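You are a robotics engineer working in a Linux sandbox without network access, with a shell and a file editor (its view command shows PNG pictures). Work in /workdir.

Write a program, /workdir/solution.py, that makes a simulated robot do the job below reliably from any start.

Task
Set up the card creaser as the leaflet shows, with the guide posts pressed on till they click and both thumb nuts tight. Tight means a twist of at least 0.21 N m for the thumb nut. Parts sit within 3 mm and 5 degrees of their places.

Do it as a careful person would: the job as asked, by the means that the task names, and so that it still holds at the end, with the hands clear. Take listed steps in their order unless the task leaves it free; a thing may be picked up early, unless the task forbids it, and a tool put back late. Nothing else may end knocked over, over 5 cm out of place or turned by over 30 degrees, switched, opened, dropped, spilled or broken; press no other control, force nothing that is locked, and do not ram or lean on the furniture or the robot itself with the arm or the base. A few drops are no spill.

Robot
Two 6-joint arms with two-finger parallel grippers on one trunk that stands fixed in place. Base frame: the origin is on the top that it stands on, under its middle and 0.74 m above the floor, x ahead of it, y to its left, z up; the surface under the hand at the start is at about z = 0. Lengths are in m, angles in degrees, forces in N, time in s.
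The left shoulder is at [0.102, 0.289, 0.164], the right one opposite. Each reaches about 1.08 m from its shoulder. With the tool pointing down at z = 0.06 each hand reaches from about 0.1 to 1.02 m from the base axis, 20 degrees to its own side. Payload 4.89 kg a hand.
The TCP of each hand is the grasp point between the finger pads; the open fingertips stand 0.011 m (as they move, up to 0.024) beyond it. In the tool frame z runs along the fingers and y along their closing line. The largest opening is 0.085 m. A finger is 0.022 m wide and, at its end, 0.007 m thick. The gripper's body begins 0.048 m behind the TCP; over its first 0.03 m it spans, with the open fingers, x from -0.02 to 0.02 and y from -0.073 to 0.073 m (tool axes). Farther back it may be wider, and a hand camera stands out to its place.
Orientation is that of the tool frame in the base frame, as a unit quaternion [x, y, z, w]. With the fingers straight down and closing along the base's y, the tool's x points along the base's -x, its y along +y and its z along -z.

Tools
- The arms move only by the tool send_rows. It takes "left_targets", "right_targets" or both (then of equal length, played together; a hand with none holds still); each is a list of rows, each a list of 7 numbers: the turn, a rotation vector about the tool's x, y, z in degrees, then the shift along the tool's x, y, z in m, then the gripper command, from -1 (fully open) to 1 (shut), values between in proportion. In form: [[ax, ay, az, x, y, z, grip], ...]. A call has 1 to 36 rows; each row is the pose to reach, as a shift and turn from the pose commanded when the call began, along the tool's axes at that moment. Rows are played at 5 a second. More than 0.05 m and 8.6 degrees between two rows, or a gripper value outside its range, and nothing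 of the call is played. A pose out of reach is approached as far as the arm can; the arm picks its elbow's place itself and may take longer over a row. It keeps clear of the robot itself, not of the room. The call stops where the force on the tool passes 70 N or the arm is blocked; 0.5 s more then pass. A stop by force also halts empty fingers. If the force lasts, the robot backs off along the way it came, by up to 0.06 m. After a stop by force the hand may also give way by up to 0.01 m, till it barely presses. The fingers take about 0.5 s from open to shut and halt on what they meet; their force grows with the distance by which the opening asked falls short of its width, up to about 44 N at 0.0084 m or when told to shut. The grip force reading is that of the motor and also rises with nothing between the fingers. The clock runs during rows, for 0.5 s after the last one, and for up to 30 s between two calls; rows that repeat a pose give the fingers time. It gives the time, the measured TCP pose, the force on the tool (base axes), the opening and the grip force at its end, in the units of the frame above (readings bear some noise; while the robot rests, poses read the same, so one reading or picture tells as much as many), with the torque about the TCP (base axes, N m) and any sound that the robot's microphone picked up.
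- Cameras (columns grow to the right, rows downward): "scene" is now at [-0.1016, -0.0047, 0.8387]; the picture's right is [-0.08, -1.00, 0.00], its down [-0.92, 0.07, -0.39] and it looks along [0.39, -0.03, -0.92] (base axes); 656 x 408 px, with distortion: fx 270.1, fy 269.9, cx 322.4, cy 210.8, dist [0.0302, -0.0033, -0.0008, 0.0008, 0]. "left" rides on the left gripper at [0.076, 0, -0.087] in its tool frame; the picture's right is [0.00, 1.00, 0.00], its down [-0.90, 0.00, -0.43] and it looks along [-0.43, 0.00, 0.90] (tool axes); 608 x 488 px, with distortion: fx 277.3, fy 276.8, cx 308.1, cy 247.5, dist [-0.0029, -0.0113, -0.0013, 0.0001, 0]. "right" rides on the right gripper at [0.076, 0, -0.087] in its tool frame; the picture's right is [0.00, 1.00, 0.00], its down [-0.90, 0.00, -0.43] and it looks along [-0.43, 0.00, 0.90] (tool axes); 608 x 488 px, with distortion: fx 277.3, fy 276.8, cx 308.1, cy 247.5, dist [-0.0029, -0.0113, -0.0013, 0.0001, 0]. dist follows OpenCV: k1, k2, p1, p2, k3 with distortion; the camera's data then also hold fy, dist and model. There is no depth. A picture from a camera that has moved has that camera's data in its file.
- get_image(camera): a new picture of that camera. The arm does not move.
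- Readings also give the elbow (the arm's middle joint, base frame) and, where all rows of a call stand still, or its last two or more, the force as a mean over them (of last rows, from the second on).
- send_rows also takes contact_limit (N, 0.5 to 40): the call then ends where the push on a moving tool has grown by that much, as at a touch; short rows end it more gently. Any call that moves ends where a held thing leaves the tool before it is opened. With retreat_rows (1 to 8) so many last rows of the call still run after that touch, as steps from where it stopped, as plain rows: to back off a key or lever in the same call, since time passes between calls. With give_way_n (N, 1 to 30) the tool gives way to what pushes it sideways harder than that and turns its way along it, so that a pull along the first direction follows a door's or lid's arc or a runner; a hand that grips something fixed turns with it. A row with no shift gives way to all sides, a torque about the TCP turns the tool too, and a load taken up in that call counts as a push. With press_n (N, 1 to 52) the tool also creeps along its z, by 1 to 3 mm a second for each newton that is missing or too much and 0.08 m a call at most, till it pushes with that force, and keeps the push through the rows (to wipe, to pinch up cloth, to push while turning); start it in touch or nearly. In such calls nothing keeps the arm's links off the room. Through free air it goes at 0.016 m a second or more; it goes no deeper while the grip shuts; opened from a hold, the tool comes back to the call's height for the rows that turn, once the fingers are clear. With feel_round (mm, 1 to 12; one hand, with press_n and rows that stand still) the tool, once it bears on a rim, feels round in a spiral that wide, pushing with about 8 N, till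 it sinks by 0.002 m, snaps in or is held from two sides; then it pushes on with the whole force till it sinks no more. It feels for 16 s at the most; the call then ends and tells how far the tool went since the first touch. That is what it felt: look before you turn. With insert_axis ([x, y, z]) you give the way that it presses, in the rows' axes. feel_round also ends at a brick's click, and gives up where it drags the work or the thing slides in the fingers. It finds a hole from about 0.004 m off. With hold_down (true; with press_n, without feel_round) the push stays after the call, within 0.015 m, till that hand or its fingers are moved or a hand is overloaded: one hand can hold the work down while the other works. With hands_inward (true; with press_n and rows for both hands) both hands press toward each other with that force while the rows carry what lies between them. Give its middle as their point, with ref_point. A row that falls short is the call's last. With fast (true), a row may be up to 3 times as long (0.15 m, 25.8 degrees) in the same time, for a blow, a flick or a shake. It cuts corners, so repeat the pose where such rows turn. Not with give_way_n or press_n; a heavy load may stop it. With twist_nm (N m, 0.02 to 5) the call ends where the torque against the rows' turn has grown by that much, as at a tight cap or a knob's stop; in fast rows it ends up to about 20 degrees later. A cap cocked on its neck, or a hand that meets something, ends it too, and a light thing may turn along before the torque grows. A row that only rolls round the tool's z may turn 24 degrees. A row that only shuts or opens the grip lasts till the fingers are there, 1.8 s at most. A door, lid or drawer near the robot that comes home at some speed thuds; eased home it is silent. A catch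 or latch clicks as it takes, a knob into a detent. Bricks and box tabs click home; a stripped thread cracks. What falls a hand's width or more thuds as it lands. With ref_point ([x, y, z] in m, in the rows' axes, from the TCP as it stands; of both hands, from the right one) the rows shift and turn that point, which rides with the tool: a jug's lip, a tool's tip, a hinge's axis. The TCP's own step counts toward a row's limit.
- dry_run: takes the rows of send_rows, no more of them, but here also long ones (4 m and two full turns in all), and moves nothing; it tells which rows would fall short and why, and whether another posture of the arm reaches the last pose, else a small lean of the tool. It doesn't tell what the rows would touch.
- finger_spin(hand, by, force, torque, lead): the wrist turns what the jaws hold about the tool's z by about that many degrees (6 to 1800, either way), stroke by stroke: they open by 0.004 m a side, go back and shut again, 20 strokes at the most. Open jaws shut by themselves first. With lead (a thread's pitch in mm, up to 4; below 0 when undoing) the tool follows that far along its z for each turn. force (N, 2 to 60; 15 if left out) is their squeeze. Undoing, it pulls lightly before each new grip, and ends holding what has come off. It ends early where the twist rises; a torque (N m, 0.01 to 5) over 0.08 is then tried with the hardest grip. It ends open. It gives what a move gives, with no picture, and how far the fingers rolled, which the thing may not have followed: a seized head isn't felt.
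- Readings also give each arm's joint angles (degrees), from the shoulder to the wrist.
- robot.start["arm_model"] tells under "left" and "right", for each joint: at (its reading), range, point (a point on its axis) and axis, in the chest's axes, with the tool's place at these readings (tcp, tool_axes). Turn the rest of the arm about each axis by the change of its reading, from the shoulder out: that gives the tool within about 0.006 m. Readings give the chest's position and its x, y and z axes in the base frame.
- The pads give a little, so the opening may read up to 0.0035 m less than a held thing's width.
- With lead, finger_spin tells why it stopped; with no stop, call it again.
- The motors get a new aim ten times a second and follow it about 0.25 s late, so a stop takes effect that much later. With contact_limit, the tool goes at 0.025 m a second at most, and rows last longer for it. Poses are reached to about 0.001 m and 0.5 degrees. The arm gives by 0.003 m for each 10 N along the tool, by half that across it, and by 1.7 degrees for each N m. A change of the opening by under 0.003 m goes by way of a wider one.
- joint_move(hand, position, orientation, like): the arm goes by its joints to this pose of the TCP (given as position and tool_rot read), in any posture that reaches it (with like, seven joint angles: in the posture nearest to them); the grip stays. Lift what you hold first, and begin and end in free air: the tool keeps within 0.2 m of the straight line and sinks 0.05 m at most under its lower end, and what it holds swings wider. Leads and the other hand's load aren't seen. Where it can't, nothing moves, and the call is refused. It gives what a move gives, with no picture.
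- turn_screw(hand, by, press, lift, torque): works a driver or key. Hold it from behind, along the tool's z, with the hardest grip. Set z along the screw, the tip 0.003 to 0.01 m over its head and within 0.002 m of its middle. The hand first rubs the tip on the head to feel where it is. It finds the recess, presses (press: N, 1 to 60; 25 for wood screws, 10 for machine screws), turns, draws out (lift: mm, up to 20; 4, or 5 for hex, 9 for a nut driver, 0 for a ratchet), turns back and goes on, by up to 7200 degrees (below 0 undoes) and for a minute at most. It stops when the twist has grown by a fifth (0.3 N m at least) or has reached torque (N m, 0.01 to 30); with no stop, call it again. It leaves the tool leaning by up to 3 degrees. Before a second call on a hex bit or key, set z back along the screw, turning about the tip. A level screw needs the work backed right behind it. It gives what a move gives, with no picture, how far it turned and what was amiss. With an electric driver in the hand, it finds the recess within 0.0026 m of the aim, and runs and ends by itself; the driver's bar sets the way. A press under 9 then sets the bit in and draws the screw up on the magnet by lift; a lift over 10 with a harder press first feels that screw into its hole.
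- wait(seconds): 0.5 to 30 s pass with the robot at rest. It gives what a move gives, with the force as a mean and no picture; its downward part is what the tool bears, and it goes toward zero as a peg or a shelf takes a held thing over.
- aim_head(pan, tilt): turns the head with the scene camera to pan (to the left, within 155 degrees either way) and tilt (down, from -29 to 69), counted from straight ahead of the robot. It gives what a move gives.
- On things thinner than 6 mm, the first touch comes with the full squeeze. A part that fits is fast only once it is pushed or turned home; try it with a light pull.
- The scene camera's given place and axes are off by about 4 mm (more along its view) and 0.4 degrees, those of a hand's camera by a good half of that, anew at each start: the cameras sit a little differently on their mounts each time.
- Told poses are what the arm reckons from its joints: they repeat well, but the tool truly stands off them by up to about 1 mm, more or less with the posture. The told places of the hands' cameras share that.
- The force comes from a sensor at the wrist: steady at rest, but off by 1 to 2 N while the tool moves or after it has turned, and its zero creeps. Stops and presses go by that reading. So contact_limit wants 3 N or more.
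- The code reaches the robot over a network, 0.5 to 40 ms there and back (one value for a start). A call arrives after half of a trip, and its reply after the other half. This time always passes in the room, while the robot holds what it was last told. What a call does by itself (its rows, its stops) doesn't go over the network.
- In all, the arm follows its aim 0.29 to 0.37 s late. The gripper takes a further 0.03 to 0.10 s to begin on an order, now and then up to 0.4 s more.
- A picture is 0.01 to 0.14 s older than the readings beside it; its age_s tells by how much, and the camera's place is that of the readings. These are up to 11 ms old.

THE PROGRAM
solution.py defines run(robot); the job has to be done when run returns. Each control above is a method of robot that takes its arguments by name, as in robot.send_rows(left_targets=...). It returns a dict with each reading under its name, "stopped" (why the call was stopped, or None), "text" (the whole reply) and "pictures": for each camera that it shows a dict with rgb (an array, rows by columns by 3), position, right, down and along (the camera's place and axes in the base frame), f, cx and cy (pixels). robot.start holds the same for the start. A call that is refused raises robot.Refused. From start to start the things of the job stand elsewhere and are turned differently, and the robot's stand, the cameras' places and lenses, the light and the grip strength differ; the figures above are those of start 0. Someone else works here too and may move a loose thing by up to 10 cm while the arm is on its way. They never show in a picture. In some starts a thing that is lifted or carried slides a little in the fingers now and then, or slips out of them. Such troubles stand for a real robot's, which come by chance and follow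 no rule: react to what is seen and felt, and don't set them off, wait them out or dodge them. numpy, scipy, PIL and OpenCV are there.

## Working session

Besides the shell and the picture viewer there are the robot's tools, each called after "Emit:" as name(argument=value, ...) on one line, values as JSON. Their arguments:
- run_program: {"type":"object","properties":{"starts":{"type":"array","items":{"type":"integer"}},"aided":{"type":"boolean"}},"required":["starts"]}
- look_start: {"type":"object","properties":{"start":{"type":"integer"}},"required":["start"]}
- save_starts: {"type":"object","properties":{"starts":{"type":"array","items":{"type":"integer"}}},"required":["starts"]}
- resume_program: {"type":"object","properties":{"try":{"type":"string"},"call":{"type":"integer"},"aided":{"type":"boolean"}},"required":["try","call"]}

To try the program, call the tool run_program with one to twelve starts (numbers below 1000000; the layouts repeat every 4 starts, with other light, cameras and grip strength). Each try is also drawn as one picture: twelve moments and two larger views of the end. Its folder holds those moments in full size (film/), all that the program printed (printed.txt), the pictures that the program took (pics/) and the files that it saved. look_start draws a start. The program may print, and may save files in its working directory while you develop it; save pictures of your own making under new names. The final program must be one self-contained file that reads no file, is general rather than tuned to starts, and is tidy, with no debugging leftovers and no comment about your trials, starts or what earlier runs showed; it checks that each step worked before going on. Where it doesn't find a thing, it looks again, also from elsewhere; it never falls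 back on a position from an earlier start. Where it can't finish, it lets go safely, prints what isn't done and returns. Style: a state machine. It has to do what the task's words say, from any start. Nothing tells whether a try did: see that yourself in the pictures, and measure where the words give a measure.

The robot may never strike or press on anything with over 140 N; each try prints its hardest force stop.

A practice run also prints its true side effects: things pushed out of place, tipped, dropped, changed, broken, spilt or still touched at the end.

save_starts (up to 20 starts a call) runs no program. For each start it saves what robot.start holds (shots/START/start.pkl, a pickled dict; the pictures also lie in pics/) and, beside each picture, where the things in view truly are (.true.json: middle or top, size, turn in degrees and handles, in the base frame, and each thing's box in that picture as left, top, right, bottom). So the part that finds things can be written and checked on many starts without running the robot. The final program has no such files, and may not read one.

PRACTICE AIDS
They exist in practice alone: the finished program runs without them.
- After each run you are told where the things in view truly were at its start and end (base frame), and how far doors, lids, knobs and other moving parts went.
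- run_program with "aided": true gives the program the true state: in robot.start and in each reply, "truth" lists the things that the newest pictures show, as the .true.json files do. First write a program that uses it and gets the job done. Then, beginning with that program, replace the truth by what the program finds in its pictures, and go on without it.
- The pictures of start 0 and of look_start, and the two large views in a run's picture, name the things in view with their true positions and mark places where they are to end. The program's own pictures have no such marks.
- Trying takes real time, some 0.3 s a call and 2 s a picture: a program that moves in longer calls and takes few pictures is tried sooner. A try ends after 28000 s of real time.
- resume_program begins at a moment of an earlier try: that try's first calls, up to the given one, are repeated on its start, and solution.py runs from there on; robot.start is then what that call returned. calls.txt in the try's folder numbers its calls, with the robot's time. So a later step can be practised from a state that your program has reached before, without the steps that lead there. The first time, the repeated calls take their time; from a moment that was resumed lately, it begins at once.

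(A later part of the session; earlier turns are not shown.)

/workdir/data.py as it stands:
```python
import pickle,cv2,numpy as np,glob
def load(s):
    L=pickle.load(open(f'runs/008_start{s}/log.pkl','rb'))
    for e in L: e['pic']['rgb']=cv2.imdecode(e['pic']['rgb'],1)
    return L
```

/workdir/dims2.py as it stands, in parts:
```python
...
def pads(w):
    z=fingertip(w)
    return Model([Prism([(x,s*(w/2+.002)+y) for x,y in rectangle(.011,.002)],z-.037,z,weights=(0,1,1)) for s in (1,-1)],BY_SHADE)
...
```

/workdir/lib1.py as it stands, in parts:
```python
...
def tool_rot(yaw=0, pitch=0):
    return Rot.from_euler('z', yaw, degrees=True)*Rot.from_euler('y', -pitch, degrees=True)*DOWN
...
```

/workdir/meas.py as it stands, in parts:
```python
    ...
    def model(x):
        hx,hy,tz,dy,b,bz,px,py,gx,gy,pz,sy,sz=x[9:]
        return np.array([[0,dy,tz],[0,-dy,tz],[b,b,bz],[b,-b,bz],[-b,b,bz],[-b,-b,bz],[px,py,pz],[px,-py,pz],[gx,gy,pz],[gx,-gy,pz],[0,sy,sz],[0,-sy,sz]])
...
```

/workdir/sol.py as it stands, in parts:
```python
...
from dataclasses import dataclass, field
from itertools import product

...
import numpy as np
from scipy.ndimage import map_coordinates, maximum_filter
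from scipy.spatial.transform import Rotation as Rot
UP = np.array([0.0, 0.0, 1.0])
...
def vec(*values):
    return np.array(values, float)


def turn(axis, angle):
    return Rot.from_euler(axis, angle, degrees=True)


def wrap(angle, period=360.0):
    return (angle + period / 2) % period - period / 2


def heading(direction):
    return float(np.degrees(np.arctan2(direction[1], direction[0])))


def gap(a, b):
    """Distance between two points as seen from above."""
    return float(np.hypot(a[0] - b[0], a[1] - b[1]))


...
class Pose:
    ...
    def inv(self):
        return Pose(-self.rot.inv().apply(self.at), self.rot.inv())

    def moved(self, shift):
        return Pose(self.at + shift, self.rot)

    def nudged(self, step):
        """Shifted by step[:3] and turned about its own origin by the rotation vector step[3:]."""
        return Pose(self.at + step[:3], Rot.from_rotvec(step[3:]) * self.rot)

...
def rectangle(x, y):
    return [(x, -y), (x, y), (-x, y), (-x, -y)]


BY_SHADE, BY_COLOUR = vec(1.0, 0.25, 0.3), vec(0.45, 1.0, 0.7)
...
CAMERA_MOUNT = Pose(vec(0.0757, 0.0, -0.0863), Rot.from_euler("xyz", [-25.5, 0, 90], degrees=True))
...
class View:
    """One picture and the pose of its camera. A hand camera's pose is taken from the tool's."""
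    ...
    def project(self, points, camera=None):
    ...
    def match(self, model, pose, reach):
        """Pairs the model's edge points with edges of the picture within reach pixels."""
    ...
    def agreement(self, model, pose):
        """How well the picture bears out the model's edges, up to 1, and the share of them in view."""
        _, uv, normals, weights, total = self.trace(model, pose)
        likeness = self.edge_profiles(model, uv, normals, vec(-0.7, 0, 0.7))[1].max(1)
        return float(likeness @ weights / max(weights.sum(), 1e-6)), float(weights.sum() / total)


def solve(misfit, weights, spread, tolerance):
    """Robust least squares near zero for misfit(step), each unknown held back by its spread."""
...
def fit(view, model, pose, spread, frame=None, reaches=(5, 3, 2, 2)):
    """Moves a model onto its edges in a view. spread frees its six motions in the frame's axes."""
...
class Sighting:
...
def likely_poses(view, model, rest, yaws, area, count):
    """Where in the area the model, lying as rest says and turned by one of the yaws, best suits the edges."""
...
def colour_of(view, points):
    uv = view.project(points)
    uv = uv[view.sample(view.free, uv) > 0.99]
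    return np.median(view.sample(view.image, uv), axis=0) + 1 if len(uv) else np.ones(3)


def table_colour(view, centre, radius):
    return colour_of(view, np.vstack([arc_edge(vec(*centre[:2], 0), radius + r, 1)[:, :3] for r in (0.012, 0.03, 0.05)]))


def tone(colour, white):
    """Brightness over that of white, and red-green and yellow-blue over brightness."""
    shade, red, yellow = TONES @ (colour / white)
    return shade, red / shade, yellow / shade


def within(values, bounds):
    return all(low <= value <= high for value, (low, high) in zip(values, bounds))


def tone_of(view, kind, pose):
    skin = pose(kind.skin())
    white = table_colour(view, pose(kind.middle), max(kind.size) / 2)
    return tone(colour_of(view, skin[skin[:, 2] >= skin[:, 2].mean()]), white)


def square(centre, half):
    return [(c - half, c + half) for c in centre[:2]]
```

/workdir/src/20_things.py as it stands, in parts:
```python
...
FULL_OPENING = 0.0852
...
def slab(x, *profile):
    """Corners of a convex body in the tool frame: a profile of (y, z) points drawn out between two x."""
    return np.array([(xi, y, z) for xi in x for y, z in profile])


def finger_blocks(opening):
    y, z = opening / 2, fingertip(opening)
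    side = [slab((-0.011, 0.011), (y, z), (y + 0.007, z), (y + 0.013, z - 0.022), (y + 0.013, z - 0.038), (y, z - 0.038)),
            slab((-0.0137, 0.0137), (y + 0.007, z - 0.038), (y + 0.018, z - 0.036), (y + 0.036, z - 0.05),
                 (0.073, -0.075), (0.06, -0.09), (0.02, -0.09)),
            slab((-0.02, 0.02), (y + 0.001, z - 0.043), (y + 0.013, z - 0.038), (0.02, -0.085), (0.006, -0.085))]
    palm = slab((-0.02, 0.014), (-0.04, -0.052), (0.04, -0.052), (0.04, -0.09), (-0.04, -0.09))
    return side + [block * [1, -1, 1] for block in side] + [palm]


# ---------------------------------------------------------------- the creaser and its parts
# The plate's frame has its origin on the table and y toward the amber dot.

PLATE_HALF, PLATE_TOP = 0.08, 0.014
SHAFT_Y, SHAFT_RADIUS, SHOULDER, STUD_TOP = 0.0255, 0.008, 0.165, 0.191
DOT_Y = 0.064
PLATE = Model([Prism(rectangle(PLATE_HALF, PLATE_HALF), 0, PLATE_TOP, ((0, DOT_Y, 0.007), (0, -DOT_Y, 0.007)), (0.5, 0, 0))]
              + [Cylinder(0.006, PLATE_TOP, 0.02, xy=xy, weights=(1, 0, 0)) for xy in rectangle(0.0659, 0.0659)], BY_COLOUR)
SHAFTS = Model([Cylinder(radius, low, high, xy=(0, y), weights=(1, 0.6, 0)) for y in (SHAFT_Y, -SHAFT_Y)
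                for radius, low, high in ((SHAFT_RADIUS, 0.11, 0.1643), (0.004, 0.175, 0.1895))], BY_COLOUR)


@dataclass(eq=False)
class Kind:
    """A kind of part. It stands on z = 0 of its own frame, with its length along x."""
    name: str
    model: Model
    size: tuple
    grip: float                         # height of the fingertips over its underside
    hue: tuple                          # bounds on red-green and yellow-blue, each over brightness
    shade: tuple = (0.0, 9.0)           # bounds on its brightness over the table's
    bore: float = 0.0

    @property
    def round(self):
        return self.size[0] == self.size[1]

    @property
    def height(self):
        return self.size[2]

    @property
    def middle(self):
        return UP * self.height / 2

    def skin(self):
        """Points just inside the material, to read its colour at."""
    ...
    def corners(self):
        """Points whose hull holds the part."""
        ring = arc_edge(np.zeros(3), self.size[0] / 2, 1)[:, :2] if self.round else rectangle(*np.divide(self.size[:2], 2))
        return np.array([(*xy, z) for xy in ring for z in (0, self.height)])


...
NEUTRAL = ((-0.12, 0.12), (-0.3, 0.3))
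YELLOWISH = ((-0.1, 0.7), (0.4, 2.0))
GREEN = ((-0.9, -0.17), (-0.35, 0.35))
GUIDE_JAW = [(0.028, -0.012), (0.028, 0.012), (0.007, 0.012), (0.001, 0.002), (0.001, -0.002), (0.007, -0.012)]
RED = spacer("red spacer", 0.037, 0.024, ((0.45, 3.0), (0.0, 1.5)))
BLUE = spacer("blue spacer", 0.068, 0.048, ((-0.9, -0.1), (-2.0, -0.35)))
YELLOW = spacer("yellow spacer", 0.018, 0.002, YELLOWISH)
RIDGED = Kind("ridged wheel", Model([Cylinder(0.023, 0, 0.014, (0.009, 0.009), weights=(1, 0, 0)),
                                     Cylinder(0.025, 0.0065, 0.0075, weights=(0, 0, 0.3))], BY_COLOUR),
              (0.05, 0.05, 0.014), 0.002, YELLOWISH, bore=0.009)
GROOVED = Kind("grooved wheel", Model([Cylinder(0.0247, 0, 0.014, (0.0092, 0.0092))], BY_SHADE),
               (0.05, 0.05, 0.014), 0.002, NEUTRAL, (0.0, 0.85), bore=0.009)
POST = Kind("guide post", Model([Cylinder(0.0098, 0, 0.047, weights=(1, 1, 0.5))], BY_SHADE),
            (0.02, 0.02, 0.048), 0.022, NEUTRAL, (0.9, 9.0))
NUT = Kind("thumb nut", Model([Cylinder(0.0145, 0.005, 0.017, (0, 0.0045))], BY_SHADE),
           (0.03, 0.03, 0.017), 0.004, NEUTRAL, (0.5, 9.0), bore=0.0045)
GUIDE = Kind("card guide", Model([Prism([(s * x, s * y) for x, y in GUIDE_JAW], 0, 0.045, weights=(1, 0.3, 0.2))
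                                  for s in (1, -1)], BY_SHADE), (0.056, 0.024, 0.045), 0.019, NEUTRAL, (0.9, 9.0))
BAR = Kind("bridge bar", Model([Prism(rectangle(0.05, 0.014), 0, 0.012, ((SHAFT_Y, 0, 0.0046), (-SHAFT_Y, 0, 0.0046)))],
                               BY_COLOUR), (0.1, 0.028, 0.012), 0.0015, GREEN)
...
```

```bash
cd /workdir && python3 - <<'E'
s=open('src/20_things.py').read()
s=s.replace('''    return side + [block * [1, -1, 1] for block in side] + [palm]
''','''    return side + [block * [1, -1, 1] for block in side] + [palm]


def hand_points(opening):
    """Points all over the hand, with its camera and the wrist behind it, in the tool frame."""
    boxes = [((-0.038, 0.038), 0.038, -0.084, -0.16), ((-0.054, -0.03), 0.017, -0.083, -0.122),
             ((0.038, 0.098), 0.014, -0.083, -0.118), ((-0.05, 0.05), 0.05, -0.17, -0.22)]
    blocks = finger_blocks(opening) + [slab(x, (-y, near), (y, near), (y, far), (-y, far)) for x, y, near, far in boxes]
    return np.vstack([np.linspace(a, b, int(np.linalg.norm(b - a) / 0.007) + 2)
                      for block in blocks for a, b in combinations(block, 2)])


def tool_turn(yaw, lean=0.0):
    """Fingers down; at yaw 0 they close along y, with the camera on the robot's side. lean lowers the camera."""
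    return turn("z", yaw) * turn("y", 180 - lean)


@dataclass
class Column:
    """An obstacle: a rectangle with rounded corners that reaches from the table up to top."""
    place: Pose
    half: tuple
    radius: float
    top: float

    def distance(self, points):
        outside = np.maximum(np.abs(self.place.inv()(points)[:, :2]) - self.half, 0)
        return float(np.maximum(np.linalg.norm(outside, axis=1) - self.radius, points[:, 2] - self.top).min())


def pillar(xy, radius, top):
    return Column(Pose(vec(*xy[:2], 0)), (0, 0), radius, top)


def clearance(points, columns):
    middle, extent = points.mean(0), np.ptp(points[:, :2], axis=0).max()
    near = [c for c in columns if gap(c.place.at, middle) < extent + max(c.half) + c.radius]
    return min([column.distance(points) for column in near], default=1.0)
''')
s=s.replace("    bore: float = 0.0\n\n    @property\n    def round","    bore: float = 0.0\n    sure: float = 0.78                  # the agreement of edges at which it counts as seen\n\n    @property\n    def round")
s=s.replace("YELLOWISH = ((-0.1, 0.7), (0.4, 2.0))\n","")
s=s.replace("0.018, 0.002, YELLOWISH)","0.018, 0.002, ((-0.1, 0.2), (0.3, 1.0)))")
s=s.replace("0.002, YELLOWISH, bore=0.009)","0.002, ((0.05, 0.6), (0.5, 1.5)), bore=0.009, sure=0.62)")
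s=s.replace("(0.0, 0.85), bore=0.009)","(0.0, 0.75), bore=0.009, sure=0.72)")
s=s.replace("0.022, NEUTRAL, (0.9, 9.0))","0.022, NEUTRAL, (0.9, 1.9), sure=0.54)")
s=s.replace("(0.5, 9.0), bore=0.0045)","(0.3, 2.2), bore=0.0045, sure=0.58)")
s=s.replace("0.019, NEUTRAL, (0.9, 9.0))","0.019, NEUTRAL, (0.9, 9.0),\n             sure=0.5)")
s+='''

@dataclass
class Step:
    kind: Kind
    seat: Pose                          # where the part belongs, in the plate's frame

    def __str__(self):
        y = self.seat.at[1]
        return self.kind.name + ("" if y == 0 else " on the amber side" if y > 0 else " on the black side")


def leaflet_steps():
    """The order of the leaflet. Within a pair, the side last worked on comes first."""
    across = turn("z", -90)
    steps = [Step(POST, Pose(vec(0.056, side * 0.0106, PLATE_TOP))) for side in (-1, 1)]
    steps.append(Step(GUIDE, Pose(vec(-0.056, 0, PLATE_TOP), across)))
    level, order = PLATE_TOP, 1
    for pair in ((RED, RED), (RIDGED, GROOVED), (BLUE, BLUE), (RIDGED, GROOVED), (YELLOW, YELLOW)):
        steps += [Step(kind, Pose(vec(0, y, level))) for kind, y in zip(pair, (SHAFT_Y, -SHAFT_Y))][::order]
        level, order = level + pair[0].height, -order
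    steps.append(Step(BAR, Pose(vec(0, 0, SHOULDER), across)))
    return steps + [Step(NUT, Pose(vec(0, y, SHOULDER + BAR.height))) for y in (SHAFT_Y, -SHAFT_Y)]
'''
open('src/20_things.py','w').write(s)
s=open('src/10_shapes.py').read().replace("import product","import combinations, product").replace("import map_coordinates, maximum_filter","import maximum_filter")
open('src/10_shapes.py','w').write(s)
E
cat >> src/40_find.py <<'E'


def judge(view, kind, pose):
    """Fits a part that rests on the table to the view, from a pose near its own."""
    spins = not (kind.round and (pose.tilt < 10 or pose.tilt > 170))
    pose = fit(view, kind.model, pose, [0.003, 0.003, 0, 0, 0, 0.1 * spins], reaches=(3, 2, 2))
    score, share = view.agreement(kind.model, pose)
    plausible = share > 0.55 and within(tone_of(view, kind, pose), (kind.shade, *kind.hue))
    return Sighting(kind, pose, score * plausible * min(1.0, 0.55 + 0.6 * share))


def overlap(view, a, b):
    """Whether two sightings claim much the same pixels."""
    hulls = [cv2.convexHull(np.float32(view.project(s.pose(s.kind.corners())))) for s in (a, b)]
    return cv2.intersectConvexConvex(*hulls)[0] > 0.55 * min(map(cv2.contourArea, hulls))


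def find_parts(view, kinds, area):
    """The parts of these kinds that stand in the area; of two readings of one thing, the better."""
    found = []
    for kind in kinds:
        yaws = [0] if kind.round else range(0, 180, 6)
        count = 6 if kind.model.gains is BY_COLOUR else 14
        found += [judge(view, kind, pose) for pose in likely_poses(view, kind.model, Pose(np.zeros(3)), yaws, area, count)]
    kept = []
    for sighting in sorted((s for s in found if s.score >= s.kind.sure), key=lambda s: -s.score):
        if not any(overlap(view, sighting, other) for other in kept):
            kept.append(sighting)
    return kept


def find_plate(view, area):
    """The plate's pose, turned by its amber dot; None where the view doesn't show it."""
    best, best_score = None, 0.3
    face = np.array([(x, y, PLATE_TOP) for x, y in rectangle(0.04, 0.055) + rectangle(0.068, 0.045)])
    for rough in likely_poses(view, PLATE, Pose(np.zeros(3)), range(0, 180, 4), area, 6):
        white = table_colour(view, rough.at, 1.3 * PLATE_HALF)
        turns = [rough * Pose(np.zeros(3), turn("z", 90 * k)) for k in range(4)]
        amber = [tone(colour_of(view, pose(vec(0, DOT_Y, PLATE_TOP))), white)[2] for pose in turns]
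        pose = fit(view, PLATE, turns[int(np.argmax(amber))], [0.005, 0.005, 0, 0, 0, 0.05])
        score = view.agreement(PLATE, pose)[0]
        if score > best_score and max(amber) > 0.25 and within(tone(colour_of(view, pose(face)), white)[1:], GREEN):
            best, best_score = pose, score
    return best


def calibrate(views, plate):
    """The plate's pose and the camera's mount that together explain views taken with the hand turned."""
    mount = CAMERA_MOUNT
    spread = np.r_[0.01, 0.01, 0, 0, 0, 0.1, [0.003] * 3, [0.002] * 3]
    for reach, models in [(r, [PLATE]) for r in (10, 6, 3)] + [(r, [PLATE, SHAFTS]) for r in (5, 3, 2, 2)]:
        matches = [(view, *view.match(model, plate, reach)) for view in views for model in models]

        def misfit(step):
            return np.concatenate([
                ((view.project(plate.nudged(step[:6])(points), view.tool * mount.nudged(step[6:])) - found) * normals).sum(1)
                for view, points, found, normals, _ in matches])

        step = solve(misfit, np.concatenate([match[-1] for match in matches]), spread, reach / 4)
        plate, mount = plate.nudged(step[:6]), mount.nudged(step[6:])
        for view in views:
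            view.camera = view.tool * mount
    return plate, mount


def find_held(view, kind, expected):
    """A held part's pose in the tool frame, or None; it may have slid and swung between the pads."""
    def fitted(start, spread):
        pose = fit(view, kind.model, view.tool * start, spread, view.tool.rot)
        return view.agreement(kind.model, pose)[0], view.tool.inv() * pose

    score, steady = fitted(expected, [0.002, 0.0003, 0, 0, 0, 0])
    starts = [expected.moved(vec(x, 0, z)) for x in (-0.004, 0, 0.004) for z in (-0.003, 0, 0.004, 0.008, 0.012)]
    slid_score, slid = max((fitted(start, [0.003, 0.0003, 0.003, 0, 0.05, 0]) for start in starts), key=lambda r: r[0])
    if max(score, slid_score) < 0.6 * kind.sure:
        return None
    return slid if slid_score > score + 0.06 else steady
E
cat > src/50_arm.py <<'E'


# ---------------------------------------------------------------- the arms

OVER_ALL = 0.215                        # what is carried passes at this height, over the finished creaser
ROW_SHIFT, ROW_TURN = 0.045, 8.0


class Trouble(Exception):
    """Something didn't go as planned."""


class Arm:
    OFFSET = 0.134                      # of the arm's plane from its base axis, toward the other arm
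    NEAREST = 0.265                     # the wrist comes no nearer to the base axis

    def __init__(self, robot, name):
        self.robot, self.name = robot, name
        self.side = 1 if name == "left" else -1
        self.base = vec(0.06, 0.42 * self.side, 0)
        self.mount, self.plate = CAMERA_MOUNT, None
        self.grip, self.station = -1.0, None
        self.read(robot.start)

    def read(self, reply):
        self.reply = reply
        self.pose = Pose(np.array(reply[self.name + "_position"], float), Rot.from_quat(reply[self.name + "_tool_rot"]))
        self.opening = float(reply[self.name + "_grip_width"])
        return reply

    def wrist_reach(self, pose):
        return gap(pose(-0.27 * UP), self.base)

    def roll(self, pose):
        """The last joint's angle from the middle of its range, and the tool's yaw counted to match."""
        out = pose(-0.27 * UP) - self.base
        facing = heading(out) + self.side * np.degrees(np.arcsin(min(1, self.OFFSET / self.wrist_reach(pose))))
        roll = wrap(heading(pose.rot.apply([0, 1, 0])) - 90 - facing)
        return roll, facing + roll

    def may_reach(self, pose):
        return self.wrist_reach(pose) > self.NEAREST and abs(self.roll(pose)[0]) < 166

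    def path(self, goals, shift=ROW_SHIFT, angle=ROW_TURN):
        """Poses in even steps through the goals; the hand turns the way round that its last joint allows."""
        poses = []
        for a, b in zip([self.pose] + goals, goals):
            yaw_a, yaw_b = self.roll(a)[1], self.roll(b)[1]
            if abs(self.roll(a)[0]) > 166 and abs(wrap(yaw_b - yaw_a)) < 45:
                yaw_a = yaw_b - wrap(yaw_b - yaw_a)
            lean_a, lean_b = turn("z", -yaw_a) * a.rot, turn("z", -yaw_b) * b.rot
            tip = (lean_a.inv() * lean_b).as_rotvec()
            sweep = abs(yaw_b - yaw_a) + np.degrees(np.linalg.norm(tip))
            count = int(max(np.linalg.norm(b.at - a.at) / shift, sweep / angle)) + 1
            poses += [Pose(a.at + t * (b.at - a.at), turn("z", yaw_a + t * (yaw_b - yaw_a)) * lean_a * Rot.from_rotvec(t * tip))
                      for t in np.arange(1, count + 1) / count]
        return poses

    def rows(self, poses):
        steps = [self.pose.inv() * pose for pose in poses]
        return {self.name + "_targets": [[*np.degrees(s.rot.as_rotvec()).tolist(), *s.at.tolist(), self.grip] for s in steps]}

    def play(self, poses, **options):
        for first in range(0, len(poses), 36):
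            self.read(self.robot.send_rows(**self.rows(poses[first:first + 36]), **options))
            if self.reply["stopped"]:
                break
        return self.reply

    def off(self, goal):
        return np.linalg.norm(goal.at - self.pose.at), np.degrees((goal.rot * self.pose.rot.inv()).magnitude())

    def move(self, *goals):
        """Moves through free air."""
        self.play(self.path(list(goals)))
        if not self.reply["stopped"] and not within(self.off(goals[-1]), ((0, 0.003), (0, 2))):
            self.wait()
        if self.reply["stopped"] or not within(self.off(goals[-1]), ((0, 0.006), (0, 3))):
            raise Trouble(f"the {self.name} hand didn't get where it was sent")

    def settle(self, goal):
        """Takes out what a move left of its error."""
        for _ in range(3):
            if within(self.off(goal), ((0, 0.0003), (0, 0.3))):
                break
            self.play(self.path([goal]) + [goal])

    def lower(self, goal, shift=0.005, limit=5):
        """Goes toward the goal till something is touched; tells whether it got there."""
        for _ in range(2):
            start = self.pose.at[2]
            self.play(self.path([goal], shift), contact_limit=limit)
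            if not self.reply["stopped"] or self.off(goal)[0] < 0.001 or start - self.pose.at[2] < 0.001:
                break
        return self.pose.at[2] < goal.at[2] + 0.0015

    def press(self, force, rows=5, **options):
        down = self.pose.rot.inv().apply(-UP).tolist()
        return self.play([self.pose] * rows, press_n=force, insert_axis=down, **options)

    def set_opening(self, opening):
        self.grip = float(np.clip(1 - 2 * opening / FULL_OPENING, -1, 1))

    def open(self, opening):
        """Opens the fingers that far; 0 grips."""
        self.set_opening(opening)
        return self.play([self.pose] * 3)

    def wait(self):
        return self.read(self.robot.wait(seconds=0.5))

    def look(self):
        self.wait()
        picture = self.robot.get_image(camera=self.name)["pictures"][self.name]
        return View(picture, self.pose.at, self.mount, self.opening)

    def raised(self, pose, height):
        return Pose(vec(*pose.at[:2], max(pose.at[2], height)), pose.rot)

    def route(self, goals, hang=0.03):
        """A way to the goals, over everything on the table, that the arm can follow; else None."""
        height = OVER_ALL + hang
        start, end = self.raised(self.pose, height), self.raised(goals[0], height)
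        middle = self.plate.at if self.plate else vec(0.3, 0, 0)
        ways = [[start, end], [start, Pose(vec(middle[0] + 0.06, middle[1], height), end.rot), end]]
        if gap(self.pose.at, goals[0].at) < 0.01 and self.off(goals[0])[1] < 3:
            ways = [[]]
        for way in ways:
            if all(map(self.may_reach, way[1:] + goals)) and self.can_follow(way + goals):
                return way + goals
        return None

    def can_follow(self, goals):
        poses = self.path(goals, 0.12, 30)
        try:
            return "every row is in reach" in self.robot.dry_run(**self.rows(poses))["text"]
        except self.robot.Refused:
            return False

    def travel(self, goal, hang=0.03):
        way = self.route([goal], hang)
        if way is None:
            raise Trouble(f"the {self.name} arm finds no way to where it is needed")
        self.move(*way)

    def outpost(self, outward, reach, height):
        """A pose of the empty hand by the arm's own heading (outward is away from the other arm)."""
        facing = turn("z", self.side * outward)
        return Pose(self.base + facing.apply([reach, -self.side * self.OFFSET, height]), tool_turn(self.side * outward))

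    def stand_by(self, station):
        """Gets out of the way: "parked" at its own side, or "tucked" high up to free the table near its base."""
        parked = self.outpost(20, 0.34, 0.38)
        tuck = [self.outpost(20, 0.3, 0.68)] + [self.outpost(outward, 0.24, 0.7) for outward in (0, -20, -45)]
        if self.station == "tucked" and station != "tucked":
            self.move(*tuck[::-1], parked)
        elif self.station is None:
            self.move(*(self.route([parked]) or [self.raised(self.pose, parked.at[2]), parked]))
        if station == "tucked" and self.station != "tucked":
            self.move(*tuck)
        self.station = station
E
cat src/[0-9]*.py > sol.py; cat > /tmp/m.py <<'E'
import sys,time; sys.path.insert(0,'/workdir')
from data import *
from sol import *
from lib1 import tool_rot
print((tool_rot(30,20)*tool_turn(30,20).inv()).magnitude(), tool_turn(0,20).apply([1,0,0]),len(hand_points(.04)))
for s in range(20):
    S=pickle.load(open(f'shots/{s}/start.pkl','rb')); t=time.time(); v=View(S['pictures']['scene']); p=find_plate(v,[(0.05,.6),(-.4,.4)])
    print(s,None if p is None else (p.at.round(4),round(p.yaw,1),v.agreement(PLATE,p)),round(time.time()-t,1))
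for s in (1,6):
  for e in load(s)[:4]:
    v=View(e['pic'],np.array(e['rep']['right_position']),opening=.085); p=find_plate(v,square([.25,.05],.04)); print(None if p is None else (p.at.round(4),round(p.yaw,1),v.agreement(PLATE,p)))
E
python3 /tmp/m.py
```

```text
1.7085044840333034e-16 [-0.9397  0.     -0.342 ] 3974
0 (array([0.2389, 0.0383, 0.    ]), -0.1, (0.8010020666400589, 1.0)) 1.1
1 (array([0.2549, 0.0555, 0.    ]), 0.5, (0.8732790806434371, 1.0)) 1.1
2 (array([0.2473, 0.0496, 0.    ]), 0.4, (0.812533921454595, 1.0)) 1.1
3 (array([0.2419, 0.0469, 0.    ]), 0.4, (0.8253405439102283, 1.0)) 1.2
4 (array([0.241 , 0.0475, 0.    ]), -0.2, (0.8229379581646903, 1.0)) 1.1
5 (array([0.2473, 0.0511, 0.    ]), 0.2, (0.8657739240498313, 1.0)) 1.1
6 (array([0.2477, 0.0566, 0.    ]), 0.3, (0.8409148083222941, 1.0)) 1.1
7 (array([0.2418, 0.0455, 0.    ]), -0.2, (0.8705066354266502, 1.0)) 1.2
8 (array([0.2385, 0.0508, 0.    ]), 0.3, (0.8134656401906933, 1.0)) 1.3
9 (array([0.245 , 0.0512, 0.    ]), -0.3, (0.8912848323898039, 1.0)) 1.2
10 (array([0.2497, 0.0507, 0.    ]), 0.3, (0.8781732076395122, 1.0)) 1.2
11 (array([0.2487, 0.0545, 0.    ]), 0.2, (0.8457131251243553, 1.0)) 1.1
12 (array([0.2403, 0.0464, 0.    ]), 0.0, (0.8378170177436791, 1.0)) 1.0
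13 (array([0.2383, 0.0472, 0.    ]), -0.1, (0.8690431109554666, 1.0)) 1.1
14 (array([0.2477, 0.0483, 0.    ]), 0.5, (0.8573198560379359, 1.0)) 1.1
15 (array([0.2493, 0.0512, 0.    ]), -0.1, (0.8825811619101616, 1.0)) 1.0
16 (array([0.2544, 0.0569, 0.    ]), 0.4, (0.8536500015959222, 1.0)) 1.2
17 (array([0.2556, 0.0502, 0.    ]), 0.5, (0.819434573970571, 1.0)) 1.1
18 (array([0.2397, 0.0446, 0.    ]), -0.1, (0.8569848121921153, 1.0)) 1.2
19 (array([0.2465, 0.0552, 0.    ]), 0.5, (0.8747636202346288, 1.0)) 1.1
(array([0.2442, 0.0518, 0.    ]), -0.0, (0.8392270599615632, 1.0))
(array([0.2431, 0.0496, 0.    ]), -0.0, (0.8083257866877209, 1.0))
None
None
(array([0.2424, 0.0484, 0.    ]), -0.0, (0.8786030019112918, 1.0))
(array([0.2456, 0.0469, 0.    ]), 0.1, (0.8282526666557574, 1.0))
None
(array([0.2444, 0.051 , 0.    ]), 0.0, (0.8503911446777985, 1.0))
```

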